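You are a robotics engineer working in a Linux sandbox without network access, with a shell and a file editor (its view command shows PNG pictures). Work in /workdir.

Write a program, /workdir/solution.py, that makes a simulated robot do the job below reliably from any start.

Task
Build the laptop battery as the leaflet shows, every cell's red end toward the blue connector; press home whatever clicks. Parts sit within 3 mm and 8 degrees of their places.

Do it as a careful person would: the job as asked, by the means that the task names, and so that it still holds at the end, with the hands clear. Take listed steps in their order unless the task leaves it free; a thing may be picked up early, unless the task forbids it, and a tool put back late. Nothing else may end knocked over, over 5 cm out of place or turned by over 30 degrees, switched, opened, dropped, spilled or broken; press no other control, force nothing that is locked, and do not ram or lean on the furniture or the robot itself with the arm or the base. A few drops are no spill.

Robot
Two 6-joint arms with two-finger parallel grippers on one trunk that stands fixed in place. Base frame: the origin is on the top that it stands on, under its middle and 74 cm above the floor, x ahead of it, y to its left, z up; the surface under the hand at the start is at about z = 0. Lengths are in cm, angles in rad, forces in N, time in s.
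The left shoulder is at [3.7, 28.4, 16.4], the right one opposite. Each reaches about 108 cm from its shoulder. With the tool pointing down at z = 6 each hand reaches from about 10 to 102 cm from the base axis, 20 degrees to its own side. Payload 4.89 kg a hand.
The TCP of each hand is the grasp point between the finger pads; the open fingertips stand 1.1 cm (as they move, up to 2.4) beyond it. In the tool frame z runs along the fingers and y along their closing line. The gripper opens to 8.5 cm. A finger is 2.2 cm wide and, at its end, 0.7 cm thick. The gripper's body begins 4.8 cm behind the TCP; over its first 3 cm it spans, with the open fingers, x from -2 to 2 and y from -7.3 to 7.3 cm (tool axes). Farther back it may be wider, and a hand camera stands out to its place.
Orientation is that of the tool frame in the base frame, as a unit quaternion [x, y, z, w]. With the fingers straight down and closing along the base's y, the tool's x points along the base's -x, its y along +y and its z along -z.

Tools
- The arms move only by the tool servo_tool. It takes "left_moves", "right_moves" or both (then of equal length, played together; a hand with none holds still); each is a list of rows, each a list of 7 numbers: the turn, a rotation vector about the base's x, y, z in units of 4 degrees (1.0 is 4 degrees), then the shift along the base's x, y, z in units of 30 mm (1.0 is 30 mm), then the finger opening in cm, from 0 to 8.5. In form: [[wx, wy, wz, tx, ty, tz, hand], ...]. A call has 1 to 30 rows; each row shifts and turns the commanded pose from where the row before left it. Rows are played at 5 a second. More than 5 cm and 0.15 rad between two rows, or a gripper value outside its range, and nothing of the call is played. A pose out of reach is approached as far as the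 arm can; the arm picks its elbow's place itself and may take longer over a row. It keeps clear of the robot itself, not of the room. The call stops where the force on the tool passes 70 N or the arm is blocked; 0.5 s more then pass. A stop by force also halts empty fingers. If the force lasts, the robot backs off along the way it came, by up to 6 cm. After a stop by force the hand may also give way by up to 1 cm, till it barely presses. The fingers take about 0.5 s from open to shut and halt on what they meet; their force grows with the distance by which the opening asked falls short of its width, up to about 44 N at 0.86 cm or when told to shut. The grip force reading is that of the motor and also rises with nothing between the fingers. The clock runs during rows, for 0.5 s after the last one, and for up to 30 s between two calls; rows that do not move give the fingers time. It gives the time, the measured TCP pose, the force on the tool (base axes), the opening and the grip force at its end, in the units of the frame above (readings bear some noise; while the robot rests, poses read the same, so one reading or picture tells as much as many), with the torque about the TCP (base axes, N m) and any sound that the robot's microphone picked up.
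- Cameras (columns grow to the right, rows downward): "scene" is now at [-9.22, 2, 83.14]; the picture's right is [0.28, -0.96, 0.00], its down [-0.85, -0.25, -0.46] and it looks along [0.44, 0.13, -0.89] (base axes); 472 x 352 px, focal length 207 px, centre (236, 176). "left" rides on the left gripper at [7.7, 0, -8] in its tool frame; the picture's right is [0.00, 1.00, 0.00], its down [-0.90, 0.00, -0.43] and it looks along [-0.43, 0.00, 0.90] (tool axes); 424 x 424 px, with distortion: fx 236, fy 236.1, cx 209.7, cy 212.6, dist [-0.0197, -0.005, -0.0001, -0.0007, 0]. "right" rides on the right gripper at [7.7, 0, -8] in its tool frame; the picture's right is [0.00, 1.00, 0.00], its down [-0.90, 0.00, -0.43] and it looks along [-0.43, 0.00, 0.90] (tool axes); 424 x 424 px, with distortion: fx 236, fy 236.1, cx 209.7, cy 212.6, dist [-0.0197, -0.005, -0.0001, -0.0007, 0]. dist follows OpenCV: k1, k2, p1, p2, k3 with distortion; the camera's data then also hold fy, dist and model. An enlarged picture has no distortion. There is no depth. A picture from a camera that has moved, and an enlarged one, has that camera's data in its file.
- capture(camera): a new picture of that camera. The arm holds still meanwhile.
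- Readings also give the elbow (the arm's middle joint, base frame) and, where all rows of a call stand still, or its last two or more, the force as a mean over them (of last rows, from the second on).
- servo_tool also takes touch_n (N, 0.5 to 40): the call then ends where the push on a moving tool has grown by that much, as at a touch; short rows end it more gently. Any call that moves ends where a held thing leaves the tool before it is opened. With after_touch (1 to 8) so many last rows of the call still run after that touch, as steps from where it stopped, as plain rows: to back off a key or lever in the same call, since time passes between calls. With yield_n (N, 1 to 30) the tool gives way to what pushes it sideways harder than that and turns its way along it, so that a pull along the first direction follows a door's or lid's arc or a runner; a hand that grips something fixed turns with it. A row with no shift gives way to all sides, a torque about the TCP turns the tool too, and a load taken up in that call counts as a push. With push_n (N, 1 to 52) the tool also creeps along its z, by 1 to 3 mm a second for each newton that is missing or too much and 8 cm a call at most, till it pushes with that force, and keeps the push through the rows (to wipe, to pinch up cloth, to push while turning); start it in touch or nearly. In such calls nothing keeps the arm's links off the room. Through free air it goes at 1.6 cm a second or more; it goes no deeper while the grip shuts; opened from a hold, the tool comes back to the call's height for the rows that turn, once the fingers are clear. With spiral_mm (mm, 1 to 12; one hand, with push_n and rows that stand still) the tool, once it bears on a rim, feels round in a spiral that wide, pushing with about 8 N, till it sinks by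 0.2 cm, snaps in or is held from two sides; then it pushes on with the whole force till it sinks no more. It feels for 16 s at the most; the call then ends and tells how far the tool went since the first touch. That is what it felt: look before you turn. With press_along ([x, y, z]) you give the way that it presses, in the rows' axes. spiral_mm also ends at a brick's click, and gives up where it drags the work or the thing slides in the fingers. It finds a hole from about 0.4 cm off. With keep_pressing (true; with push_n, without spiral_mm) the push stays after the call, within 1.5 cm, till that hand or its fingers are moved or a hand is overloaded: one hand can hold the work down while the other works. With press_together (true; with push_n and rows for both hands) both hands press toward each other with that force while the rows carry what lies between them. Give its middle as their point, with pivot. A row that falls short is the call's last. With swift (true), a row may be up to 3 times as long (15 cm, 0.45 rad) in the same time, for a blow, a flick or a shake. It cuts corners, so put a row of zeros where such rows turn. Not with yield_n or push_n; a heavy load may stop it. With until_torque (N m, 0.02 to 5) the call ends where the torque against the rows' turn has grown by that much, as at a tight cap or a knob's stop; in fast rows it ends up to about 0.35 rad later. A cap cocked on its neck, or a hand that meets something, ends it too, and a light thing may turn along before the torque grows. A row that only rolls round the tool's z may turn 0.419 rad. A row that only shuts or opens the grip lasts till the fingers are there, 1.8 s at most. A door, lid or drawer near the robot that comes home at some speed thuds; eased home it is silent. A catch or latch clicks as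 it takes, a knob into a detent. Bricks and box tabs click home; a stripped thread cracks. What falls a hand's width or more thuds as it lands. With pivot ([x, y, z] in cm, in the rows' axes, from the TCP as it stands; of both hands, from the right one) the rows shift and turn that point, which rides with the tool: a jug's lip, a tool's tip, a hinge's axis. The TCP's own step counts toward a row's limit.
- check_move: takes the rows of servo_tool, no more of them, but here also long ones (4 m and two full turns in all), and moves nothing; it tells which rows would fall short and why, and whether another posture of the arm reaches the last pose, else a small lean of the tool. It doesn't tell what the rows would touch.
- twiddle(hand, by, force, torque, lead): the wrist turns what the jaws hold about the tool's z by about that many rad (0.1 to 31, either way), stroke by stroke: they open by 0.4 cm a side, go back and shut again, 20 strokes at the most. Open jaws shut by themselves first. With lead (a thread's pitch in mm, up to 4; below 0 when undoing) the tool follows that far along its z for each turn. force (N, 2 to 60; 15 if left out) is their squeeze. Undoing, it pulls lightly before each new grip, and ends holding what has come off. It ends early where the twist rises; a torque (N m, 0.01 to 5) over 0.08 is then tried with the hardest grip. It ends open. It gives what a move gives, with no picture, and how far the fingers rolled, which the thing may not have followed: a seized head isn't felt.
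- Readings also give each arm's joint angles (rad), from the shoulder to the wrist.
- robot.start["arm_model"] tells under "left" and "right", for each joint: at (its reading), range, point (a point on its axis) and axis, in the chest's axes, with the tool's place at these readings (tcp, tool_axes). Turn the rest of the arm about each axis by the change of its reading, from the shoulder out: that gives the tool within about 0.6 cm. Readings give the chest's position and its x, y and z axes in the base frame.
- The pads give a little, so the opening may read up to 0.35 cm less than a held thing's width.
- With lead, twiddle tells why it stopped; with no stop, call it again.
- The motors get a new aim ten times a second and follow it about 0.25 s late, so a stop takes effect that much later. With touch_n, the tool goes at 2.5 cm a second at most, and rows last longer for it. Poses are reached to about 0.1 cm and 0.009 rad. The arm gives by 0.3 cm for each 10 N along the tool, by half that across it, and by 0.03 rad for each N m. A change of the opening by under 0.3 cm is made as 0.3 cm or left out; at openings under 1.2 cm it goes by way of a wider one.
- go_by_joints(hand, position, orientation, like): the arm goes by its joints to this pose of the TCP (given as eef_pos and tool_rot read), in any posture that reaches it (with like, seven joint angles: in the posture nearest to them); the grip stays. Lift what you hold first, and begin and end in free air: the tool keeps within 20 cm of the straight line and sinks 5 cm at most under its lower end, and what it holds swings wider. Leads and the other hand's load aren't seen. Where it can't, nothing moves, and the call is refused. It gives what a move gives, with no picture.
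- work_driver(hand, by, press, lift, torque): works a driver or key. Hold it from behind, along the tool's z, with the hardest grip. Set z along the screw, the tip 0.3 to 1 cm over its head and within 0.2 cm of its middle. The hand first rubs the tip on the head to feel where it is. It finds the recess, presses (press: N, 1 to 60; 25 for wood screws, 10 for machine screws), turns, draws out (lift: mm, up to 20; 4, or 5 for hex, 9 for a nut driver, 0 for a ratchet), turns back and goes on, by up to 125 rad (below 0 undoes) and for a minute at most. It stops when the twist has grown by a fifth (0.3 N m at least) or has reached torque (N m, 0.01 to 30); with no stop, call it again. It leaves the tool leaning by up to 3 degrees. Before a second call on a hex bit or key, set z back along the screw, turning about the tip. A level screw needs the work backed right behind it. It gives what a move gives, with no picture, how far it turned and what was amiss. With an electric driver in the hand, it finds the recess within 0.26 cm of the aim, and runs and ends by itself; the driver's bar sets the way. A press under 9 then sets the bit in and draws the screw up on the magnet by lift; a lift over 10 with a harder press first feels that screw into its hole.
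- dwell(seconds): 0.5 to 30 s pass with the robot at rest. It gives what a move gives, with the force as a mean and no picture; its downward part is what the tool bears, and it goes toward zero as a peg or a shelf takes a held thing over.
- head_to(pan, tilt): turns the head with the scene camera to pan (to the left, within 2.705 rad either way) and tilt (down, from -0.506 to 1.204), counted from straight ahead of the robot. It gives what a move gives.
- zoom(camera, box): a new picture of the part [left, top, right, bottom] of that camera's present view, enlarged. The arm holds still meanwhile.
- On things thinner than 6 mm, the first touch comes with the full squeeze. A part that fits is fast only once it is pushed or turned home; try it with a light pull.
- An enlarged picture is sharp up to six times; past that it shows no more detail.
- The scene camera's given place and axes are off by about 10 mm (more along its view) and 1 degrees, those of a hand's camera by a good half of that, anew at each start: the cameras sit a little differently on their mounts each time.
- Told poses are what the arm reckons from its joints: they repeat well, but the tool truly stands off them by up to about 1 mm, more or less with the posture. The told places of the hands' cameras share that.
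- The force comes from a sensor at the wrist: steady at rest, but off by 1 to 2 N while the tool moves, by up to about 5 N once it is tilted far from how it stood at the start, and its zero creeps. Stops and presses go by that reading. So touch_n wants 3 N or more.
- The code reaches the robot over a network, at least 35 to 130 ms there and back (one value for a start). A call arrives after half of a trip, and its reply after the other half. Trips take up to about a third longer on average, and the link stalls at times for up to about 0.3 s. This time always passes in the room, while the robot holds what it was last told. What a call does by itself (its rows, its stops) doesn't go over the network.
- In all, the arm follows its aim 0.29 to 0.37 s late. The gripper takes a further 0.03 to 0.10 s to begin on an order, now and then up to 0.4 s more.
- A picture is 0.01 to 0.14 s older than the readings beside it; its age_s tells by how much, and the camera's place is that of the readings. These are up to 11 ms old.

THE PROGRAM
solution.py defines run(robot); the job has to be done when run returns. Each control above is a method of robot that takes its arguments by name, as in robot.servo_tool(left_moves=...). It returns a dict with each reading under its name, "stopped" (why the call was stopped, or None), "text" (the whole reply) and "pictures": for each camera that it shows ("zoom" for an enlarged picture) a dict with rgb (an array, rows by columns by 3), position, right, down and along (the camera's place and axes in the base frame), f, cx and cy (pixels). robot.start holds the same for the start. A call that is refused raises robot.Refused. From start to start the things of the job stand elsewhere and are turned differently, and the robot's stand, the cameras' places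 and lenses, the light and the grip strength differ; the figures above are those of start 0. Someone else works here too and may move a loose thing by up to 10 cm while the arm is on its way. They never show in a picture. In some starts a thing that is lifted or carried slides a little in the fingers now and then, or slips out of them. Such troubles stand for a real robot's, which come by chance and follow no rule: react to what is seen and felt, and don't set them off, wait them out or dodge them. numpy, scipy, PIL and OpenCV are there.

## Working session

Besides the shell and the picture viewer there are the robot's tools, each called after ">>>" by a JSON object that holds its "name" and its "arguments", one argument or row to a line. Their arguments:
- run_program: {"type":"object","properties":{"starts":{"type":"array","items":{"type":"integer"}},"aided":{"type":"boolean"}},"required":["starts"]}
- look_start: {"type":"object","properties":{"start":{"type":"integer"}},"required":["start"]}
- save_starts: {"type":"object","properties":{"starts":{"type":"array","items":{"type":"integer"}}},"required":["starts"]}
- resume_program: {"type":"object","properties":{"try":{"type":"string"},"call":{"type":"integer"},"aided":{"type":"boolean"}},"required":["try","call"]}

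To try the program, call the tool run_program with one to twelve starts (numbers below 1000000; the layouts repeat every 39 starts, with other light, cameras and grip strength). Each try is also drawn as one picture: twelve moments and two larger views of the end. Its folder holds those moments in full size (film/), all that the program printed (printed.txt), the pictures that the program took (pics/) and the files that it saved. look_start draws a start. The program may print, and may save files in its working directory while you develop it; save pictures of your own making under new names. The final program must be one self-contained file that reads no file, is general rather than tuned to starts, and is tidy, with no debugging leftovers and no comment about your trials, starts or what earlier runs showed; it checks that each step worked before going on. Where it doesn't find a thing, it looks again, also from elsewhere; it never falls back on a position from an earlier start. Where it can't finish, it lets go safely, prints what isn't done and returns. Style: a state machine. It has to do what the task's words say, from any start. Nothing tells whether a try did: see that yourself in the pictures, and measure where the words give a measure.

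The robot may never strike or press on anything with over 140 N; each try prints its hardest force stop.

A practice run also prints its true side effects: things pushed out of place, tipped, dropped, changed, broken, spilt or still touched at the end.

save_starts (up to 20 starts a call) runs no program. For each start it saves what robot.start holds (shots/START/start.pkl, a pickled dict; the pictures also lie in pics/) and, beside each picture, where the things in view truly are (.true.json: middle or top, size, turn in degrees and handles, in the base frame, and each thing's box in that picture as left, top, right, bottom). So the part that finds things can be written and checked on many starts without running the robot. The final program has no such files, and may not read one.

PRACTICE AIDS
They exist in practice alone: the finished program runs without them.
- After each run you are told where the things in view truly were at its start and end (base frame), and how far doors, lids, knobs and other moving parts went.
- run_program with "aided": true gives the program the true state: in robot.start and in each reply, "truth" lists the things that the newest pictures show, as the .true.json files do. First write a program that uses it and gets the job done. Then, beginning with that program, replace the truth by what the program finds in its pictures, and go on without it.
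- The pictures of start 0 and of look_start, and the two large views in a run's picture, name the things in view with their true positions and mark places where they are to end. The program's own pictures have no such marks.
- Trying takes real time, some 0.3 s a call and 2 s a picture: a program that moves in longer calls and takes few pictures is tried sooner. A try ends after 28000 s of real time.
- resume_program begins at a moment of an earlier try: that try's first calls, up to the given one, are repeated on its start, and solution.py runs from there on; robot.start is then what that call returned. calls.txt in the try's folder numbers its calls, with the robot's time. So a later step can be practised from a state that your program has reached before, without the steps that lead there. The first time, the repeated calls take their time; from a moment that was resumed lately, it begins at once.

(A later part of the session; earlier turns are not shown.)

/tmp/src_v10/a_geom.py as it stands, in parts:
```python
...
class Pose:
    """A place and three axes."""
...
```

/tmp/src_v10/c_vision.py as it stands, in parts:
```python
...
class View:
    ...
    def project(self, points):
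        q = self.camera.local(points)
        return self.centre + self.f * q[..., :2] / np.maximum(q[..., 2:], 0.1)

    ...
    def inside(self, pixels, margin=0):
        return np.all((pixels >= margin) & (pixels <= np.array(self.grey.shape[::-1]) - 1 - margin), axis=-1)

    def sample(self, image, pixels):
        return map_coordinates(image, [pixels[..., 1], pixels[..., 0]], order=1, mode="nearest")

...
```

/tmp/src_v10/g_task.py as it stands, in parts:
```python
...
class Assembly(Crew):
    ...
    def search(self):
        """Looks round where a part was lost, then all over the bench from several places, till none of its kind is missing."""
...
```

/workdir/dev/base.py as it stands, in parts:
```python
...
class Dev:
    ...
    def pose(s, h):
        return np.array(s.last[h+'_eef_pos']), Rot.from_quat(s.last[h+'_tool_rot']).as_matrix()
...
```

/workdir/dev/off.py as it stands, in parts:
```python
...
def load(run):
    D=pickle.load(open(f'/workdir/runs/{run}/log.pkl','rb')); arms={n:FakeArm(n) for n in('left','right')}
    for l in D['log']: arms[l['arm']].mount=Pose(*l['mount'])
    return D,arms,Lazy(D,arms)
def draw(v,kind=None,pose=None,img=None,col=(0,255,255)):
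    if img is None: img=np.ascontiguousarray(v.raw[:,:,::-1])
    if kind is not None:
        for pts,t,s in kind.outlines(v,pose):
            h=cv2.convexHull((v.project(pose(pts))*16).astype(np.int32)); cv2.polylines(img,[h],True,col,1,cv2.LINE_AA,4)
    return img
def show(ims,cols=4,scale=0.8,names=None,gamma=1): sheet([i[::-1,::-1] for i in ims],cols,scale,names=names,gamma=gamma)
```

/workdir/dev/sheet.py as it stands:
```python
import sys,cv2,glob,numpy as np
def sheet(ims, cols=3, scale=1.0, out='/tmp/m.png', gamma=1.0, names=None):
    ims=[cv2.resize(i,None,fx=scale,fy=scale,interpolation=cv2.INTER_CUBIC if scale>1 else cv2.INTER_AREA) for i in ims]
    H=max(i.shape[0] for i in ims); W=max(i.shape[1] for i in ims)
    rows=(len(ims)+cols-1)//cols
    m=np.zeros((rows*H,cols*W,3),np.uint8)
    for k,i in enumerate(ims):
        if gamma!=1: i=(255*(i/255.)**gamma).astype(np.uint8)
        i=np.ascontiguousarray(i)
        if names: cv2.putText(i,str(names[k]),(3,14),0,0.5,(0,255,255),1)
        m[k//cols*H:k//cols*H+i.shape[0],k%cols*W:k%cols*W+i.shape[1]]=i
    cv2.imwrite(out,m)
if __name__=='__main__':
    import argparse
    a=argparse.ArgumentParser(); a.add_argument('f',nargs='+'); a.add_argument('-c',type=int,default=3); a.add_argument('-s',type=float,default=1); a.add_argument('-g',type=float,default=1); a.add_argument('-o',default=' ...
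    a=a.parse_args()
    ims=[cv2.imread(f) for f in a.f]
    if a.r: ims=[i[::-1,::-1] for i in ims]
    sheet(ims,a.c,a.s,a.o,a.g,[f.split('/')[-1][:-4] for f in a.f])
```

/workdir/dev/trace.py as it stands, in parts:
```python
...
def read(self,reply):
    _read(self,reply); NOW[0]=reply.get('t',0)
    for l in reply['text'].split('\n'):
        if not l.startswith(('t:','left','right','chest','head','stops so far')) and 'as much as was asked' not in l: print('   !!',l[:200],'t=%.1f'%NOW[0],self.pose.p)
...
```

View /workdir/runs/050_start180/film.png

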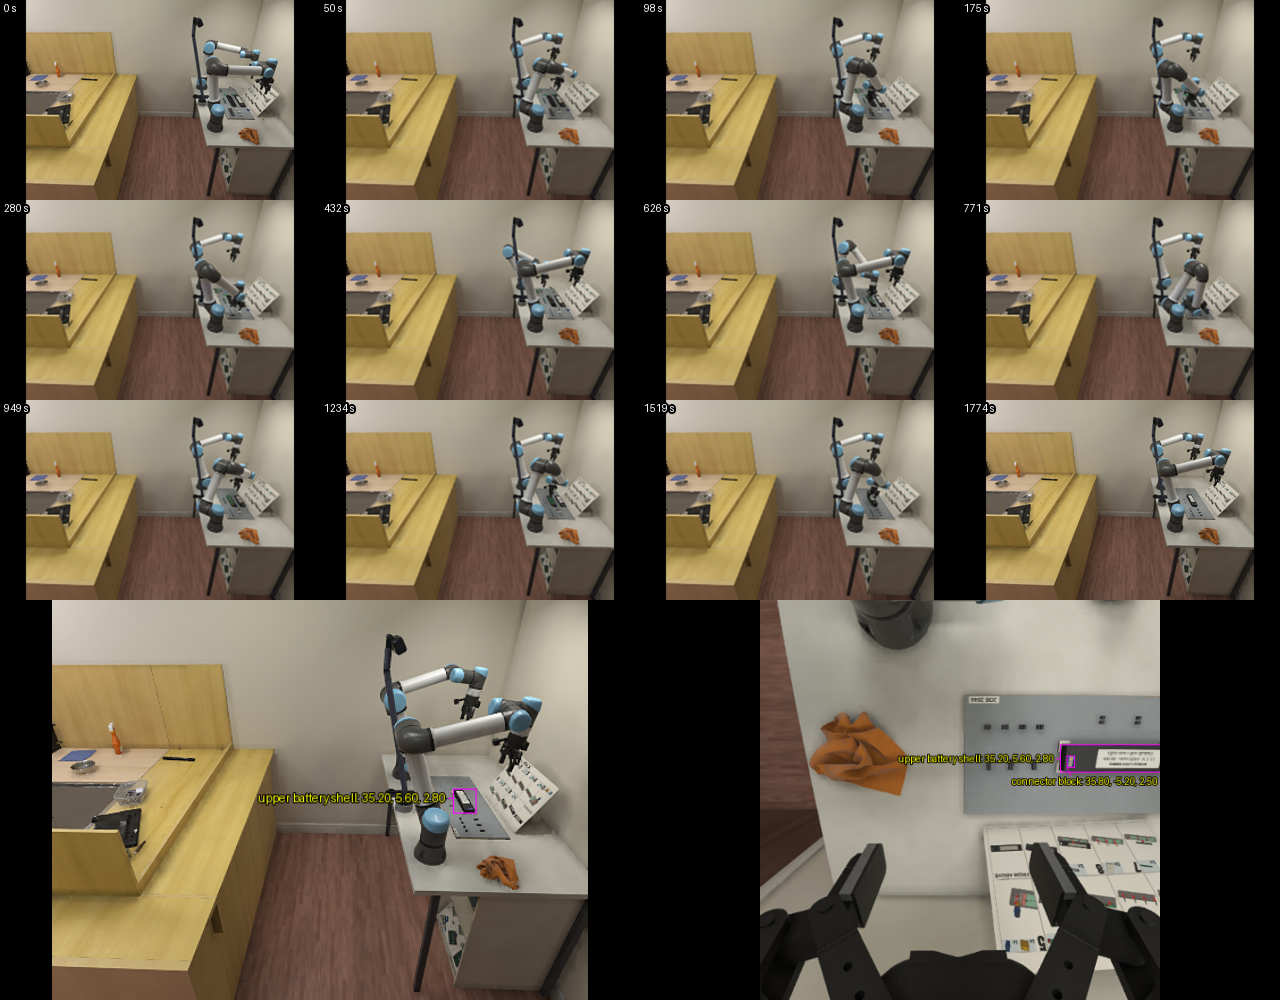

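```bash
cd /workdir; sed -n 296,310p runs/050_start180/trace.txt | cut -c1-200; echo ...; sed -n 362,560p runs/050_start180/trace.txt | cut -c1-170
```

```text
   recognise ion board v[136, 137] #480 sup 0.77 [26.8   5.49  1.98] y-89.9 t0.0 R2[-0. -0.  1.] T[26.8, 5.5, 2.0] y-90 t0
   take_in v136 {'board': -1, 'clamp': -1}
   plan right None 2.3s
   recognise ion board v[138, 139] #503 sup 0.75 [26.79  5.51  1.97] y89.9 t0.0 R2[-0.  0.  1.] T[26.8, 5.5, 2.0] y-90 t0
   take_in v138 {'board': -1, 'clamp': -1}
   plan left None 2.2s
[clear_way] t=971 call=716 
[examine] t=971 call=716 protection board [-0.89  2.37]
   recognise ion board v[140, 141] #527 sup 0.54 [27.89  5.73  0.47] y89.9 t73.8 R2[-0.   -0.96  0.28] T[26.8, 5.5, 2.0] y-90 t0
   upright v142 0.0 scale 86 top way [-0.96  0.    0.28] end [27.94 11.73  0.61]
   upright v143 5.1 scale 86 top way [-0.96  0.    0.28] end [27.92 -0.27  0.61]
   take_in v140 {'board': -1, 'clamp': -1}
   plan right None 0.5s
   recognise ion board v[144, 145] #552 sup 0.56 [27.58  5.51  1.1 ] y-89.7 t75.9 R2[-0.01  0.97  0.24] T[26.8, 5.5, 2.0] y-90 t0
   upright v146 6.3 scale 99 top way [-0.97 -0.01  0.24] end [27.65 -0.5   1.21]
...
   recognise ell clamp v[164, 165] #690 sup 0.96 [ 36.83 -12.46   2.02] y-81.9 t0.0 R2[-0.  0.  1.] T[36.8, -12.5, 2.0] y-82 t0
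   take_in v164 {'board': -1, 'clamp': -1}
   plan right fit cost 0.0 open 2.70 roll -17 z[ 0.  0. -1.] 1.2s
[pick] t=1165 call=854 
   #691 ell clamp v[166] sup 0.93 [ 36.84 -12.44   2.01] y-81.9 t0.0 d[ 0.01  0.02 -0.  ] w[-0.  0.  0.] T[36.8, -12.5, 2.0] y-82 t0
   take w 1.60 (1.60) F [0.5 0.5 0.3]
[insert] t=1177 call=861 
   #693 ell clamp v[167] sup 0.68 [34.84 11.33  5.12] y-90.6 t0.6 d[-0.04  0.03 -0.02] w[-0.   0.8  0.1] T[34.9, 11.3, 5.1] y-90 t1
   #694 ell clamp v[167] sup 0.72 [34.81 11.33  5.18] y-90.6 t0.9 d[-0.    0.03 -0.08] w[-0.   1.1  0.1] T[34.9, 11.3, 5.1] y-90 t1
   HOLD ell clamp truth-expected (tool axes) [-0.09 -0.04  0.04] tilt 1; taken [ 0.   -0.04  0.03]
   feel (8,) touch left [0.08 0.08 0.88] F [1.1 0.7 3.1] w 1.6  in shell [-0.07  0.08  0.46]
   feel (8,) touch left [0.06 0.1  0.9 ] F [0.7 0.8 2.6] w 1.6  in shell [-0.09 -0.03  0.48]
   feel (8,) touch left [0.08 0.06 0.86] F [1.3 0.4 2.3] w 1.6  in shell [-0.06  0.18  0.44]
   feel (8,) touch left [0.08 0.03 0.87] F [1.3 0.5 2.6] w 1.6  in shell [-0.12  0.06  0.45]
   feel (8,) touch left [0.1  0.11 0.9 ] F [0.8 0.6 2.6] w 1.6  in shell [-0.02  0.11  0.48]
   feel (8,) touch left [0.1  0.12 0.9 ] F [0.4 0.6 3.1] w 1.6  in shell [-0.2   0.01  0.48]
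   feel (8,) touch left [0.13 0.04 0.82] F [0.5 0.8 2.6] w 1.6  in shell [-0.14  0.2   0.4 ]
   feel (8,) touch left [0.02 0.04 0.93] F [ 0.6 -0.7  2.3] w 1.6  in shell [ 0.06 -0.08  0.51]
   feel (8,) touch left [ 0.03 -0.    0.9 ] F [1.1 0.4 1.5] w 1.6  in shell [0.08 0.13 0.48]
   feel (8,) touch left [ 0.09 -0.    0.88] F [ 1.  -0.8  2.3] w 1.6  in shell [0.01 0.09 0.46]
   feel (8,) touch left [0.1  0.06 0.91] F [1.5 0.5 2.8] w 1.6  in shell [-0.08  0.08  0.49]
   feel (8,) touch left [0.12 0.13 0.92] F [0.7 0.8 3.1] w 1.6  in shell [-0.12 -0.06  0.5 ]
   feel (8,) touch left [0.11 0.11 0.84] F [0.8 1.  2.7] w 1.6  in shell [-0.09  0.27  0.42]
   feel (8,) touch left [0.02 0.02 0.93] F [ 0.3 -0.8  2.3] w 1.6  in shell [-0.02 -0.07  0.51]
   feel (8,) touch left [0.06 0.12 0.91] F [0.4 0.4 2.8] w 1.6  in shell [-0.11 -0.03  0.49]
   feel (8,) touch left [0.06 0.02 0.88] F [-0.1 -1.   2.2] w 1.6  in shell [-0.01  0.14  0.46]
   feel (8,) touch left [0.05 0.12 0.87] F [1.1 0.2 2.7] w 1.6  in shell [-0.12  0.15  0.45]
   feel (8,) touch left [ 0.09 -0.03  0.87] F [ 0.7 -1.8  2.2] w 1.6  in shell [-0.06  0.08  0.45]
   feel (8,) touch left [-0.    0.06  0.76] F [-0.1  0.5  0.6] w 1.6  in shell [-0.16 -0.01  0.34]
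   feel (8,) touch left [-0.01  0.03  0.45] F [0.7 0.8 1.4] w 1.6  in shell [0.07 0.01 0.03]
[press] t=1341 call=981 
   feel (5,) touch left [0.   0.02 0.77] F [0.2 0.  1.7] w 0.0 
   !! heard: snap t=1349.3 [34.79 11.37  5.76]
   push snaps 1 F [0.4 0.  1. ] dz -0.06
   feel (5,) touch left [ 0.03 -0.02  0.66] F [ 0.4 -0.3  1.3] w 0.0 
   heights [-0.04] snapped True
[check] t=1357 call=992 
[examine] t=1357 call=992 cell clamp [ 1.08 -0.25]
board moved [34.76  5.52  1.04] [35.21  5.53  1.04] -89.68004535858394
   shell v168 [35.05  5.51  1.04] y-89.96 d[ 0.02 -0.16] [35.1, 5.5, 2.2]
   recognise ell clamp v[170, 171] #709 sup 0.99 [ 36.8  -17.65   2.03] y-99.9 t0.0 R2[-0. -0.  1.] T[36.8, -17.7, 2.0] y-100 t0
   take_in v170 {'board': -1, 'clamp': -1}
   plan right fit cost 0.0 open 2.70 roll -28 z[-0.  0. -1.] 0.9s
[pick] t=1365 call=1005 
   #710 ell clamp v[172] sup 0.91 [ 36.83 -17.66   2.03] y-100.0 t0.0 d[ 0.03 -0.01 -0.  ] w[ 0.   0.  -0.1] T[36.8, -17.7, 2.0] y-100 t0
   take w 1.60 (1.60) F [0.  0.1 1.2]
[insert] t=1376 call=1012 
   #712 ell clamp v[173] sup 0.83 [34.75  4.4   5.1 ] y-90.2 t0.9 d[-0.03  0.01 -0.02] w[0. 1. 0.] T[34.8, 4.4, 5.1] y-90 t0
   #713 ell clamp v[173] sup 0.83 [34.72  4.4   5.15] y-90.2 t1.7 d[-0.    0.01 -0.06] w[0.  1.8 0.1] T[34.8, 4.4, 5.1] y-90 t0
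   HOLD ell clamp truth-expected (tool axes) [-0.08  0.04 -0.  ] tilt 0; taken [0.   0.03 0.01]
   feel (8,) touch left [ 0.01 -0.02  0.53] F [-0.2  0.5  1.8] w 1.6  in shell [0.01 0.01 0.11]
[press] t=1392 call=1022 
   feel (5,) touch left [-0.01 -0.01  0.79] F [0.3 0.3 1.7] w 0.0 
   !! heard: snap t=1401.4 [34.8   4.47  5.77]
      pushing F [-3.5 -2.6 28. ] pose [34.8   4.47  5.77] aim [34.71  4.37  4.68]
   push snaps 1 F [-0.2  0.2  1.4] dz -0.05
   feel (5,) touch left [ 0.04 -0.01  0.68] F [-0.3  0.7  1.3] w 0.0 
   heights [-0.02] snapped True
[check] t=1409 call=1034 
[examine] t=1409 call=1034 cell clamp [ 7.95 -0.25]
   shell v174 [35.12  5.6   1.04] y-89.99 d[-0.09  0.07] [35.2, 5.6, 2.2]
   recognise ell clamp v[176, 177] #729 sup 0.99 [ 36.83 -22.84   2.02] y-86.0 t0.0 R2[-0. -0.  1.] T[36.8, -22.9, 2.0] y-86 t0
   take_in v176 {'board': -1, 'clamp': -1}
   plan right fit cost 0.0 open 2.70 roll -6 z[-0.  0. -1.] 0.9s
[pick] t=1418 call=1047 
   #730 ell clamp v[178] sup 0.94 [ 36.83 -22.87   2.02] y-86.0 t0.0 d[ 0.   -0.03 -0.  ] w[-0.  0. -0.] T[36.8, -22.9, 2.0] y-86 t0
   take w 1.60 (1.60) F [-0.4  0.5  1.1]
[insert] t=1429 call=1054 
   #732 ell clamp v[179] sup 0.78 [34.9  -2.32  5.14] y-90.3 t0.9 d[-0.02  0.02 -0.01] w[-0.   0.7  0.1] T[34.9, -2.3, 5.1] y-90 t1
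   #733 ell clamp v[179] sup 0.79 [34.88 -2.32  5.17] y-90.3 t1.4 d[-0.    0.02 -0.04] w[-0.   1.2  0.1] T[34.9, -2.3, 5.1] y-90 t1
   HOLD ell clamp truth-expected (tool axes) [-0.05  0.04  0.03] tilt 1; taken [-0.03  0.01 -0.  ]
   feel (8,) touch left [0.05 0.   0.56] F [0.1 0.3 2.4] w 1.6  in shell [0.   0.04 0.14]
[press] t=1446 call=1063 
   feel (5,) touch left [-0.06  0.    0.82] F [ 0.  -0.1  2. ] w 0.0 
   !! heard: snap t=1455.2 [34.86 -2.37  5.76]
      pushing F [-1.7 -3.3 27.9] pose [34.86 -2.37  5.76] aim [34.71 -2.45  4.71]
   push snaps 1 F [0.3 0.3 1.3] dz -0.06
   feel (5,) touch left [0.02 0.   0.69] F [0.7 0.5 1.3] w 0.0 
   heights [-0.01] snapped True
[check] t=1464 call=1076 
[inspect] t=1464 call=1076 
   shell v180 [35.14  5.66  1.04] y-90.06 d[-0.06  0.02] [35.2, 5.6, 2.2]
   standing act plate v[182] #744 sup 0.76 [34.86 16.89  2.11] y-90.1 t2.1 R2[ 0.04 -0.    1.  ] T[34.8, 16.9, 2.1] y-90 t0
[inspect] t=1471 call=1085 
   standing act plate v[183] #753 sup 0.63 [34.87 10.27  2.11] y-90.0 t2.4 R2[0.04 0.   1.  ] T[34.3, 9.8, 2.5] y-91 t18
[inspect] t=1472 call=1088 
   standing act plate v[184] #762 sup 0.82 [34.9   3.03  2.17] y-90.2 t0.8 R2[-0.01  0.    1.  ] T[34.9, 3.0, 2.1] y-90 t0
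[inspect] t=1474 call=1091 
   standing act plate v[185] #771 sup 0.83 [34.87 -3.85  2.13] y-89.9 t2.4 R2[ 0.04 -0.    1.  ] T[34.8, -3.8, 2.1] y-90 t0
[examine] t=1476 call=1094 upper shell [0. 0.]
   recognise per shell v[186, 187] #801 sup 0.85 [44.78  5.56  1.89] y-90.0 t0.0 R2[-0. -0.  1.] 
   take_in v186 {'board': -1, 'clamp': -1}
   plan right fit cost 0.0 open 7.00 roll 51 z[-0.  0. -1.] 1.2s
[pick] t=1481 call=1101 
   #802 per shell v[188] sup 0.81 [44.81  5.55  1.88] y-90.0 t0.0 d[ 0.04 -0.01 -0.  ] w[-0. -0. -0.] 
   take w 5.59 (5.60) F [0.1 0.5 0.4]
[insert] t=1495 call=1108 
   #828 per shell v[189] sup 0.85 [35.1   5.67  5.96] y-90.1 t0.4 d[-0.01  0.01  0.04] w[ 0.   0.1 -0.1] T[35.1, 5.6, 5.9] y-90 t0
   #829 per shell v[189] sup 0.88 [35.11  5.68  5.91] y-90.1 t0.4 d[-0.02  0.01  0.08] w[ 0.   0.1 -0.1] T[35.1, 5.6, 5.9] y-90 t0
   HOLD per shell truth-expected (tool axes) [0.04 0.   0.08] tilt 0; taken [-0.02 -0.01 -0.01]
   feel (8,) touch left [-0.05 -0.02  2.18] F [-0.2  0.1  1.9] w 5.59  in shell [-0.   -0.07  1.76]
   feel (8,) touch left [0.05 0.05 2.26] F [0.  0.4 1.6] w 5.59  in shell [-0.05 -0.04  1.84]
   feel (8,) touch left [0.07 0.02 2.24] F [0.  0.1 2. ] w 5.59  in shell [-0.03  0.14  1.82]
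   feel (8,) touch left [-0.05  0.05  1.19] F [-0.2  0.6  2.3] w 5.59  in shell [-0.15 -0.07  0.77]
   feel (8,) touch left [0.05 0.06 1.23] F [-0.6  0.5  2.7] w 5.59  in shell [-0.22 -0.03  0.81]
   feel (8,) touch left [ 0.06 -0.04  1.05] F [0.  0.2 0.7] w 5.59  in shell [-0.04  0.13  0.63]
   feel (8,) touch left [0.02 0.   0.76] F [0.  0.9 2.1] w 5.59  in shell [-0.24  0.03  0.34]
   feel (8,) touch left [0.02 0.06 1.52] F [-0.2  0.4  2.1] w 5.59  in shell [-0.32 -0.05  1.1 ]
   feel (8,) touch left [ 0.01 -0.01  0.72] F [0.4 0.7 1.8] w 5.59  in shell [-0.22  0.09  0.3 ]
   feel (8,) touch left [0.04 0.   0.72] F [0.2 0.8 2.1] w 5.59  in shell [-0.35  0.04  0.3 ]
[press] t=1580 call=1164 
   feel (5,) touch left [-0.05  0.03  0.93] F [0.4 0.3 1.6] w 0.0 
      pushing F [-2.8 -1.6 29.4] pose [35.08  5.73  6.27] aim [34.97  5.6   5.09]
      pushing F [-0.9 -2.3 33.9] pose [35.08  5.73  6.26] aim [34.92  5.57  4.84]
      pushing F [-2.3 -0.8 40.9] pose [35.08  5.73  6.26] aim [34.9   5.52  4.59]
      pushing F [-3.3 -1.5 45.7] pose [35.08  5.73  6.25] aim [34.85  5.51  4.34]
      pushing F [-1.7 -1.9 49.8] pose [35.07  5.73  6.25] aim [34.79  5.48  4.15]
      pushing F [-1.6  0.5 52. ] pose [35.07  5.73  6.25] aim [34.75  5.44  4.09]
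   push snaps 0 F [0.1 0.5 2.7] dz 0.00
   feel (5,) touch left [-0.   -0.02  0.92] F [-0.1  0.9  1.7] w 0.0 
   feel (5,) touch left [-0.01  0.01  0.75] F [0.  0.3 1.5] w 0.0 
      pushing F [-2.5 -2.2 27.2] pose [35.12 13.67  6.07] aim [34.99 13.55  4.91]
      pushing F [-0.6 -3.3 31.4] pose [35.11 13.67  6.06] aim [34.94 13.51  4.66]
      pushing F [-2.  -1.2 37.9] pose [35.11 13.66  6.05] aim [34.93 13.44  4.41]
      pushing F [-2.7 -2.8 42. ] pose [35.11 13.67  6.05] aim [34.89 13.42  4.16]
      pushing F [-1.  -0.6 48.5] pose [35.1  13.66  6.04] aim [34.83 13.36  3.91]
      pushing F [-1.4 -1.2 50.7] pose [35.1  13.66  6.04] aim [34.81 13.35  3.81]
   push snaps 0 F [0.1 0.1 1.3] dz 0.01
   feel (5,) touch left [-0.01  0.    0.73] F [0.4 0.1 1.8] w 0.0 
   feel (5,) touch left [0.04 0.01 1.09] F [0.1 0.1 1.4] w 0.0 
      pushing F [-1.1 -1.1 30.4] pose [35.16 -2.33  6.44] aim [35.03 -2.42  5.25]
      pushing F [-2.  -1.4 35.8] pose [35.16 -2.32  6.43] aim [35.01 -2.44  5.  ]
      pushing F [-3.5 -3.4 43.3] pose [35.16 -2.32  6.42] aim [34.97 -2.47  4.75]
      pushing F [-2.2 -0.5 47.6] pose [35.15 -2.33  6.42] aim [34.9  -2.54  4.5 ]
      pushing F [-2.4 -1.1 50.2] pose [35.15 -2.32  6.41] aim [34.85 -2.55  4.37]
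   push snaps 0 F [-0.3 -0.1  2.3] dz 0.01
   feel (5,) touch left [0.03 0.   1.09] F [-0.1  0.1  1.8] w 0.0 
   heights [0.22 0.03 0.39] snapped False
[check] t=1649 call=1215 
The upper shell is not home.
[examine] t=1649 call=1215 upper shell [0. 0.]
   recognise per shell v[190, 191] #886 sup 0.71 [35.16  6.02  3.11] y-89.9 t1.1 R2[ 0.02 -0.    1.  ] T[35.2, 6.0, 3.1] y-90 t1
   take_in v190 {'board': -1, 'clamp': -1}
   plan right move cost 9.0 open 7.00 roll 44 z[-0.   -0.02 -1.  ] 1.2s
[pick] t=1655 call=1222 
   #887 per shell v[192] sup 0.84 [35.18  6.04  3.11] y-90.0 t1.2 d[ 0.02  0.02 -0.  ] w[-0.  -0.  -0.1] T[35.2, 6.0, 3.1] y-90 t1
   take w 5.59 (5.60) F [0.4 0.1 0.8]
[set_aside] t=1670 call=1229 
   spots 10 failures 0
   take_in v193 {'board': -1, 'clamp': -1}
   feel (4,) touch left [0.04 0.03 0.46] F [0.3 0.1 2. ] w 5.59 
[examine] t=1684 call=1239 upper shell [0. 0.]
   shell v194 [35.21  5.65  1.04] y-89.92 d[0.01 0.07] [35.2, 5.6, 2.2]
   recognise per shell v[196, 197] #943 sup 0.86 [44.75  5.6   1.88] y-89.0 t0.0 R2[0. 0. 1.] 
   take_in v196 {'board': -1, 'clamp': -1}
   plan right fit cost 0.0 open 7.00 roll 52 z[ 0. -0. -1.] 1.2s
[pick] t=1697 call=1254 
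   #944 per shell v[198] sup 0.80 [44.75  5.62  1.88] y-89.1 t0.0 d[-0.    0.02 -0.  ] w[-0. -0. -0.] 
   take w 5.59 (5.60) F [0.1 0.2 0.7]
[insert] t=1711 call=1261 
   #970 per shell v[199] sup 0.87 [35.26  5.77  5.98] y-89.9 t0.4 d[-0.01 -0.02  0.02] w[-0.  -0.2  0.1] T[35.3, 5.7, 5.9] y-90 t0
   #971 per shell v[199] sup 0.87 [35.26  5.78  5.96] y-89.9 t0.4 d[-0.01 -0.02  0.04] w[-0.  -0.2  0.1] T[35.3, 5.7, 5.9] y-90 t0
   HOLD per shell truth-expected (tool axes) [ 0.04 -0.01  0.12] tilt 0; taken [-0.02  0.05  0.02]
   feel (8,) touch left [0.03 0.07 0.95] F [0.  0.5 2.5] w 5.59  in shell [-0.04  0.01  0.53]
   feel (8,) touch left [0.02 0.04 0.59] F [-0.3 -0.7  2.7] w 5.59  in shell [-0.07 -0.05  0.17]
[press] t=1738 call=1278 
   feel (5,) touch left [-0.03 -0.01  0.76] F [0.3 0.4 1.4] w 0.0 
   !! heard: snap t=1748.6 [35.16  5.61  5.99]
      pushing F [-3.8 -3.6 27.1] pose [35.16  5.61  5.99] aim [35.02  5.51  4.92]
   push snaps 1 F [-0.1  0.5  0.4] dz -0.03
   feel (5,) touch left [-0.02 -0.06  0.65] F [-0.3  0.4  1.7] w 0.0 
   feel (5,) touch left [0.06 0.07 0.64] F [-0.2 -0.1  1.1] w 0.0 
   feel (5,) touch left [ 0.01 -0.01  0.66] F [-0.4  0.1  1.2] w 0.0 
   heights [-0.05 -0.06 -0.04] snapped True
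[check] t=1770 call=1298 
[leave] t=1770 call=1298 
The battery is built.
   FINAL 0 contact plate [-0.12  0.05  0.  ] 0.0 0
   FINAL 1 contact plate [0.01 0.05 0.  ] 0.0 11
   FINAL 2 contact plate [0.05 0.05 0.  ] 0.0 0
   FINAL 3 contact plate [-0.01  0.05  0.  ] 0.0 0
   FINAL 4 cell [-0.16 -0.05  0.  ] 0.0 112
   FINAL 5 cell [0.09 0.05 0.  ] 0.0 0
   FINAL 6 cell [ 0.03 -0.05  0.  ] 0.0 0
   FINAL 7 cell [-0.16 -0.05  0.  ] 0.0 0
   FINAL 8 cell [-0.02 -0.05  0.  ] 0.0 23
   FINAL 9 cell [ 0.03 -0.05  0.  ] 0.0 0
   FINAL 10 thermal fuse [-0.08 -0.01  0.  ] 0.0 0
   FINAL 11 connector [-0.08 -0.04  0.  ] 0.0 0
   FINAL 12 protection board [-0.11  0.03 -0.05] 0.0 0
   FINAL 13 cell clamp [-0.03  0.05 -0.03] 2.0 0
   FINAL 14 cell clamp [ 0.01  0.05 -0.03] 0.0 0
   FINAL 15 cell clamp [-0.05  0.05 -0.03] 0.0 0
   FINAL 16 upper shell [-0.4   0.    0.25] 0.0 1
```

```bash
cd /workdir; grep -n "NEW" runs/050_start180/trace.txt | cut -c1-150; grep -n "^   leaflet" -A1 runs/050_start180/trace.txt | cut -c1-600; echo; grep -h "NEW" runs/0{45,49,50}_*/trace.txt | awk '{print $3,$4}' | sed 's/\[.*//' | sort | uniq -c; cat dev/off.py
```

```text
125:   NEW v73 protection board [26.24  2.72  1.99] T[26.8, 5.5, 2.0] y-90 t0
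237:   NEW v114 cell clamp [ 48.48 -20.19   2.04] T[36.5, -17.7, 2.0] y-100 t0
12:   leaflet [51.26 -2.74  0.04] 43.0 clutter [array([ 36.03, -47.13,   2.04])] offset [ 0.01 -0.11  0.13]
13-   plate [ 28.3 -12.    1.8] 90; clamp [ 36.5 -12.5   2. ] -81; plate [ 28.3 -19.6   1.8] 89; plate [ 28.3 -15.8   1.8] 89; plate [ 28.3 -23.4   1.8] 90; clamp [ 36.5 -17.6   2. ] -100; clamp [ 36.5 -22.9   2. ] -85; shell [44.5  5.6  1.7] -89; ector [ 47.5 -13.    1.6] 119; board [26.8  5.9  2. ] 90;  fuse [ 57.4 -28.1   0.4] 179; cell [22.5 31.7  1.4] 131; cell [22.6 26.   1.6] 2; cell [28.8 31.   2.3] -90; cell [32.8 19.6  2.1] -14; cell [42.3 20.4  1.9] 13; cell [43.6 40.3  1.9] -75

     11 cell 
     28 cell clamp
      2 connector 
      8 protection board
      5 thermal fuse
      2 upper shell
"""offline helpers: load logs as Views"""
import sys,pickle,glob
sys.path.insert(0,'/workdir/dev')
from sheet import sheet
for f in sorted(glob.glob('/workdir/src/*.py')): exec(compile(open(f).read(),f,'exec'))
np.set_printoptions(precision=2,suppress=True,linewidth=220)
class FakeArm:
    def __init__(s,name): s.name=name; s.mount=Pose((0,0,0)); s.white=None; s.offset=np.zeros(3)
class Lazy:
    def __init__(s,D,arms): s.D,s.arms,s.c=D,arms,{}
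    def __len__(s): return len(s.D['log'])
    def __getitem__(s,i):
        if isinstance(i,slice): return [s[j] for j in range(*i.indices(len(s)))]
        if i not in s.c:
            if len(s.c)>60: s.c.pop(next(iter(s.c)))
            l=s.D['log'][i]; a=s.arms[l['arm']]; a.pose=Pose(*l['tool']); a.width=l['width']; a.white=l['white']; a.offset=l.get('offset',np.zeros(3))
            v=View(l['pic'],a); v.tool=a.pose; v.tag=l['tag']; v.truth=l['truth']; v.target=l['target']; v.raw=l['pic']['rgb']; v.index=i; s.c[i]=v
        return s.c[i]
    def tagged(s,tag,arm=None): return [i for i,l in enumerate(s.D['log']) if l['tag']==tag and arm in(None,l['arm'])]
def load(run):
    D=pickle.load(open(f'/workdir/runs/{run}/log.pkl','rb')); arms={n:FakeArm(n) for n in('left','right')}
    for l in D['log']: arms[l['arm']].mount=Pose(*l['mount'])
    return D,arms,Lazy(D,arms)
def draw(v,kind=None,pose=None,img=None,col=(0,255,255)):
    if img is None: img=np.ascontiguousarray(v.raw[:,:,::-1])
    if kind is not None:
        for pts,t,s in kind.outlines(v,pose):
            h=cv2.convexHull((v.project(pose(pts))*16).astype(np.int32)); cv2.polylines(img,[h],True,col,1,cv2.LINE_AA,4)
    return img
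def show(ims,cols=4,scale=0.8,names=None,gamma=1): sheet([i[::-1,::-1] for i in ims],cols,scale,names=names,gamma=gamma)
```

```bash
cd /workdir; grep -h "^   take w" runs/0{36,45,49,50}_*/trace.txt | python3 -c "
import sys,re,numpy as np
R=[]
for l in sys.stdin:
    m=re.findall(r'-?\d+\.?\d*',l); R.append([float(x) for x in m[:5]])
R=np.array(R); lat=np.hypot(R[:,2],R[:,3])
print(len(R),np.percentile(lat,[50,90,95,99,100]))
for r,l in zip(R,lat):
    if l>3.5 or abs(r[0]-r[1])>0.3: print(r,round(l,1))
"
```

```text
1006 [0.70710678 1.56677815 1.9589284  2.92408692 8.84590301]
[1.41 1.73 0.8  0.7  0.8 ] 1.1
[ 4.56  4.6  -3.6   0.    3.7 ] 3.6
[ 1.41  1.73 -0.6  -0.6  -0.6 ] 0.8
[ 2.96  1.8   0.9   0.   -0.3 ] 0.9
[ 1.2  1.2  0.2 -3.5 -0.2] 3.5
[ 2.28  2.89  0.1  -0.8   1.1 ] 0.8
[ 2.4  2.4  1.6 -3.8  0.4] 4.1
[ 6.47  6.5  -2.3  -3.1   1.2 ] 3.9
[ 1.43  1.73 -0.2  -0.6  -0.5 ] 0.6
[1.39 1.73 0.6  0.6  1.1 ] 0.8
[1.4  1.73 1.7  0.7  0.6 ] 1.8
[ 0.32  1.92 -8.7  -1.6   4.9 ] 8.8
[ 0.   1.8  3.9  2.4 13.7] 4.6
```

```bash
cd /workdir; cat > /tmp/v.py <<'EOF'
exec(open('/workdir/dev/off.py').read())
D,arms,V=load('050_start180')
ims=[]
for i in (182,183,184,185):
    ims.append(draw(V[i]))
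for i in (155,156,161,162,180,181):
    ims.append(draw(V[i]))
show(ims,4,0.9)
for i in (153,155,156,161,162,163,167,168,169,174,175,180,181,183,194,195):
    print(i,V[i].tag,[(t['centre'],t['yaw'],t['tilt']) for t in V[i].truth if 'plate' in t['name']])
EOF
python3 /tmp/v.py
```

```text
153 insert [([35.0, 16.8, 2.1], -90.0, 0), ([35.0, 9.9, 2.1], -90.0, 0), ([34.9, 3.0, 2.1], -90.0, 0), ([35.0, -3.9, 2.1], -90.0, 0)]
155 examine [([34.9, 16.9, 2.1], -90.0, 7), ([34.2, 10.1, 2.6], -90.0, 17), ([34.7, 3.0, 2.5], -88.0, 11), ([35.0, -3.9, 2.1], -90.0, 0)]
156 examine [([34.9, 16.9, 2.1], -90.0, 7), ([34.2, 10.1, 2.6], -90.0, 17), ([34.7, 3.0, 2.5], -88.0, 11), ([35.0, -3.9, 2.1], -90.0, 0)]
161 check [([34.7, 16.9, 2.1], -90.0, 7), ([34.1, 10.0, 2.5], -89.0, 17), ([34.7, 3.0, 2.5], -88.0, 11), ([34.7, -3.9, 2.1], -90.0, 0)]
162 check [([34.7, 16.9, 2.1], -90.0, 7), ([34.1, 10.0, 2.5], -89.0, 17), ([34.7, 3.0, 2.5], -88.0, 11), ([34.7, -3.9, 2.1], -90.0, 0)]
163 check [([34.7, 16.9, 2.1], -90.0, 7), ([34.1, 10.0, 2.5], -89.0, 17), ([34.7, 3.0, 2.5], -88.0, 11), ([34.7, -3.9, 2.1], -90.0, 0)]
167 insert [([34.7, 16.9, 2.1], -90.0, 7), ([34.1, 10.0, 2.5], -89.0, 17), ([34.7, 3.0, 2.5], -88.0, 11), ([34.7, -3.9, 2.1], -90.0, 0)]
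168 examine [([34.8, 16.8, 2.1], -90.0, 0), ([34.2, 9.7, 2.5], -91.0, 18), ([34.9, 2.9, 2.1], -90.0, 0), ([34.8, -4.0, 2.1], -90.0, 0)]
169 examine [([34.8, 16.8, 2.1], -90.0, 0), ([34.2, 9.7, 2.5], -91.0, 18), ([34.9, 2.9, 2.1], -90.0, 0), ([34.8, -4.0, 2.1], -90.0, 0)]
174 examine [([34.8, 16.8, 2.1], -90.0, 0), ([34.3, 9.8, 2.5], -91.0, 18), ([34.9, 2.9, 2.1], -90.0, 0), ([34.8, -3.9, 2.1], -90.0, 0)]
175 examine [([34.8, 16.8, 2.1], -90.0, 0), ([34.3, 9.8, 2.5], -91.0, 18), ([34.9, 2.9, 2.1], -90.0, 0), ([34.8, -3.9, 2.1], -90.0, 0)]
180 inspect [([34.8, 16.9, 2.1], -90.0, 0), ([34.3, 9.8, 2.5], -91.0, 18), ([34.9, 3.0, 2.1], -90.0, 0), ([34.8, -3.8, 2.1], -90.0, 0)]
181 inspect [([34.8, 16.9, 2.1], -90.0, 0), ([34.3, 9.8, 2.5], -91.0, 18), ([34.9, 3.0, 2.1], -90.0, 0), ([34.8, -3.8, 2.1], -90.0, 0)]
183 inspect [([34.8, 16.9, 2.1], -90.0, 0), ([34.3, 9.8, 2.5], -91.0, 18), ([34.9, 3.0, 2.1], -90.0, 0), ([34.8, -3.8, 2.1], -90.0, 0)]
194 examine [([35.0, 16.9, 2.1], -90.0, 0), ([35.0, 9.9, 2.1], -90.0, 11), ([35.0, 3.0, 2.1], -90.0, 0), ([35.0, -3.8, 2.1], -90.0, 0)]
195 examine [([35.0, 16.9, 2.1], -90.0, 0), ([35.0, 9.9, 2.1], -90.0, 11), ([35.0, 3.0, 2.1], -90.0, 0), ([35.0, -3.8, 2.1], -90.0, 0)]
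```

View /tmp/m.png

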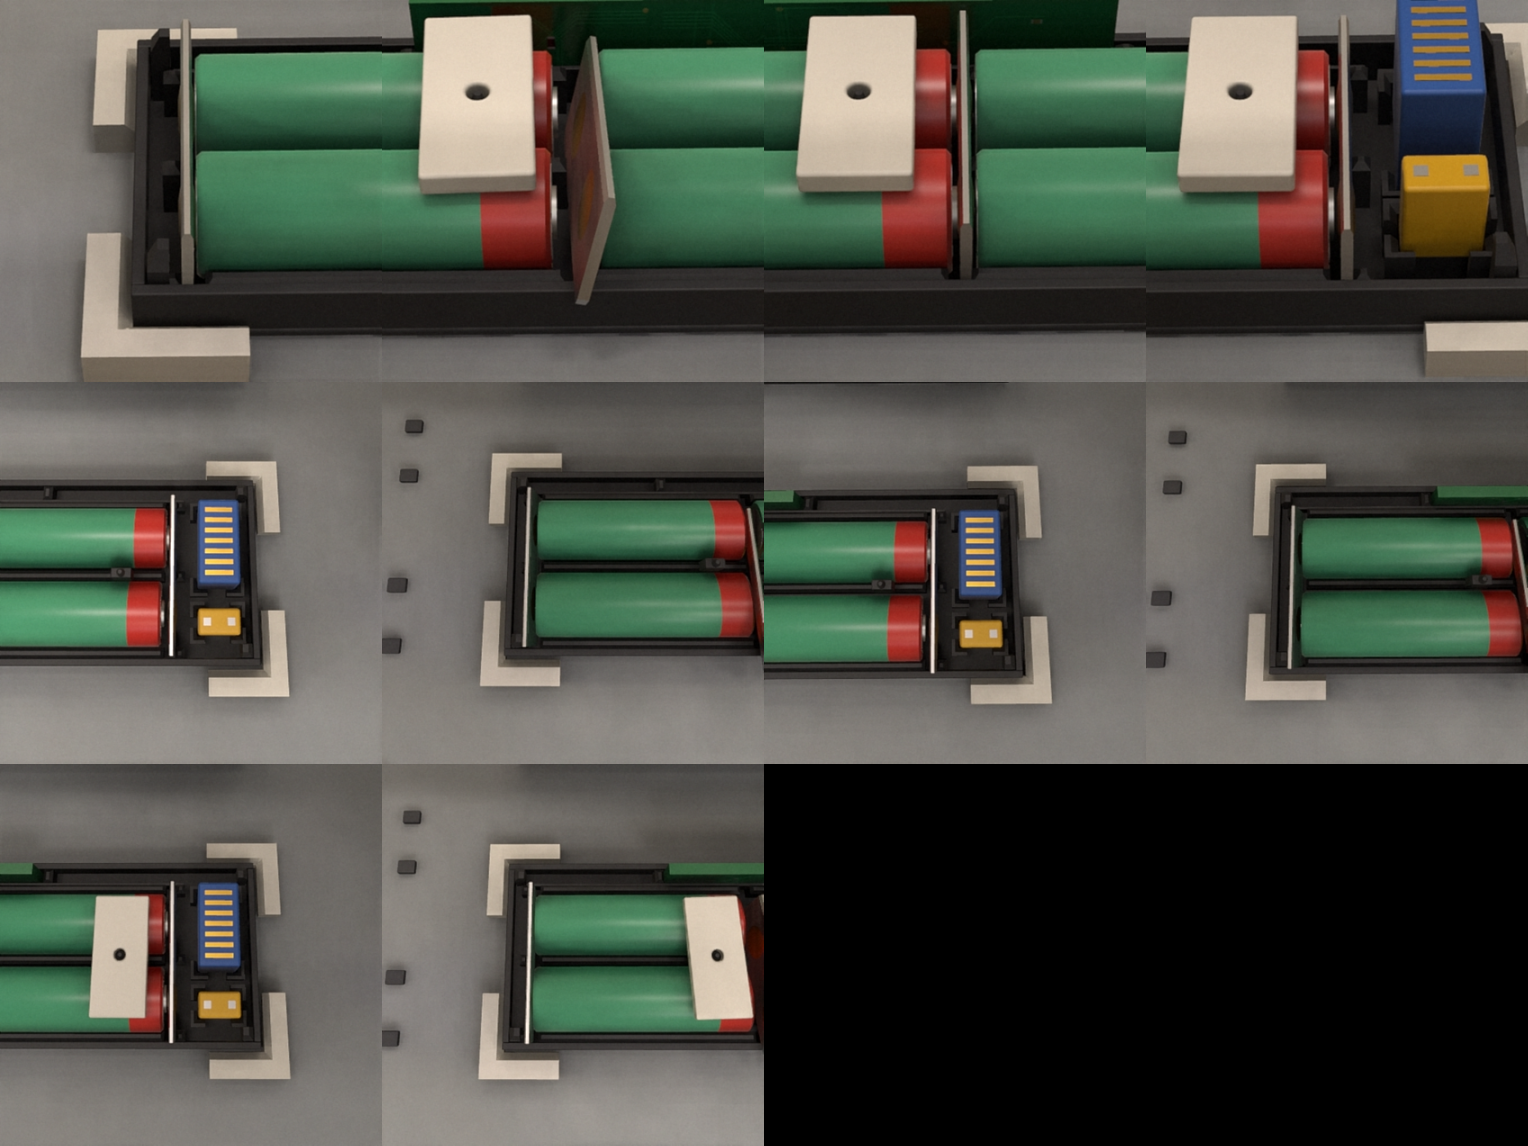

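```bash
cd /workdir; cat > /tmp/v.py <<'EOF'
exec(open('/workdir/dev/off.py').read())
import re,os
rows=[]
for d in sorted(glob.glob('/workdir/runs/0[345]*_start*')):
    run=os.path.basename(d)
    if int(run[:3])<45 or not os.path.exists(d+'/log.pkl'): continue
    L=[l for l in open(d+'/trace.txt') if l.startswith('   standing')]
    if not L: continue
    try: D,arms,V=load(run)
    except Exception as e: print(run,e); continue
    for l in L:
        vi=int(re.search(r'v\[(\d+)',l).group(1)); n=int(re.search(r'#(\d+)',l).group(1))
        F=[f for f in D['fits'][n-8:n+1] if f.get('views')==[vi]]
        best=max(F,key=lambda f:f['support']); pose=Pose(*best['pose']); seat=Pose(*F[0]['start']); v=V[vi]
        T=[t for t in v.truth if 'plate' in t['name']]
        if not T: continue
        t=min(T,key=lambda t:np.linalg.norm(np.array(t['centre'])-seat.p))
        top=v.project(pose([(0,y,0.9) for y in np.linspace(-2.1,2.1,30)]))
        ok=v.inside(top,2)
        sat=v.sample(v.saturation,top[ok]); val=v.sample(v.value,top[ok])
        rows.append((best['support'],np.mean((sat<0.3)&(val>0.5*np.percentile(v.value,85))),ok.mean(),t['tilt'],t['centre'][2],run,vi))
rows.sort()
print(len(rows))
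for r in rows[:25]: print(['%.2f'%x for x in r[:5]],r[5:])
print()
for r in sorted(rows,key=lambda r:r[1])[:25]: print(['%.2f'%x for x in r[:5]],r[5:])
EOF
python3 /tmp/v.py
```

```text
457
['0.62', '1.00', '1.00', '0.00', '2.10'] ('047_start166', 48)
['0.62', '1.00', '1.00', '0.00', '2.10'] ('048_start166', 57)
['0.63', '1.00', '1.00', '0.00', '2.10'] ('048_start166', 9)
['0.63', '0.33', '1.00', '18.00', '2.50'] ('050_start180', 183)
['0.63', '1.00', '1.00', '0.00', '2.10'] ('047_start166', 29)
['0.64', '1.00', '1.00', '0.00', '2.10'] ('050_start176', 162)
['0.64', '1.00', '1.00', '0.00', '2.10'] ('047_start166', 45)
['0.65', '1.00', '1.00', '0.00', '2.10'] ('049_start173', 172)
['0.66', '1.00', '1.00', '0.00', '2.10'] ('045_start166', 167)
['0.66', '1.00', '1.00', '0.00', '2.10'] ('047_start166', 7)
['0.66', '1.00', '1.00', '0.00', '2.10'] ('047_start166', 4)
['0.66', '1.00', '1.00', '0.00', '2.10'] ('050_start181', 164)
['0.67', '1.00', '0.97', '0.00', '2.10'] ('047_start166', 26)
['0.67', '1.00', '0.97', '0.00', '2.10'] ('046_start166', 4)
['0.68', '1.00', '1.00', '0.00', '2.10'] ('050_start176', 108)
['0.69', '1.00', '1.00', '0.00', '2.10'] ('045_start158', 60)
['0.69', '1.00', '1.00', '0.00', '2.10'] ('045_start166', 60)
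['0.70', '1.00', '1.00', '0.00', '2.10'] ('045_start161', 60)
['0.71', '1.00', '1.00', '0.00', '2.10'] ('050_start200', 143)
['0.71', '1.00', '1.00', '0.00', '2.10'] ('050_start176', 60)
['0.71', '1.00', '1.00', '0.00', '2.10'] ('049_start173', 105)
['0.71', '1.00', '1.00', '14.00', '2.10'] ('050_start200', 63)
['0.71', '1.00', '1.00', '0.00', '2.10'] ('050_start200', 171)
['0.71', '1.00', '1.00', '0.00', '2.10'] ('049_start176', 60)
['0.72', '1.00', '1.00', '0.00', '2.10'] ('049_start173', 60)

['0.63', '0.33', '1.00', '18.00', '2.50'] ('050_start180', 183)
['0.62', '1.00', '1.00', '0.00', '2.10'] ('047_start166', 48)
['0.62', '1.00', '1.00', '0.00', '2.10'] ('048_start166', 57)
['0.63', '1.00', '1.00', '0.00', '2.10'] ('048_start166', 9)
['0.63', '1.00', '1.00', '0.00', '2.10'] ('047_start166', 29)
['0.64', '1.00', '1.00', '0.00', '2.10'] ('050_start176', 162)
['0.64', '1.00', '1.00', '0.00', '2.10'] ('047_start166', 45)
['0.65', '1.00', '1.00', '0.00', '2.10'] ('049_start173', 172)
['0.66', '1.00', '1.00', '0.00', '2.10'] ('045_start166', 167)
['0.66', '1.00', '1.00', '0.00', '2.10'] ('047_start166', 7)
['0.66', '1.00', '1.00', '0.00', '2.10'] ('047_start166', 4)
['0.66', '1.00', '1.00', '0.00', '2.10'] ('050_start181', 164)
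['0.67', '1.00', '0.97', '0.00', '2.10'] ('047_start166', 26)
['0.67', '1.00', '0.97', '0.00', '2.10'] ('046_start166', 4)
['0.68', '1.00', '1.00', '0.00', '2.10'] ('050_start176', 108)
['0.69', '1.00', '1.00', '0.00', '2.10'] ('045_start158', 60)
['0.69', '1.00', '1.00', '0.00', '2.10'] ('045_start166', 60)
['0.70', '1.00', '1.00', '0.00', '2.10'] ('045_start161', 60)
['0.71', '1.00', '1.00', '0.00', '2.10'] ('050_start200', 143)
['0.71', '1.00', '1.00', '0.00', '2.10'] ('050_start176', 60)
['0.71', '1.00', '1.00', '0.00', '2.10'] ('049_start173', 105)
['0.71', '1.00', '1.00', '14.00', '2.10'] ('050_start200', 63)
['0.71', '1.00', '1.00', '0.00', '2.10'] ('050_start200', 171)
['0.71', '1.00', '1.00', '0.00', '2.10'] ('049_start176', 60)
['0.72', '1.00', '1.00', '0.00', '2.10'] ('049_start173', 60)
```

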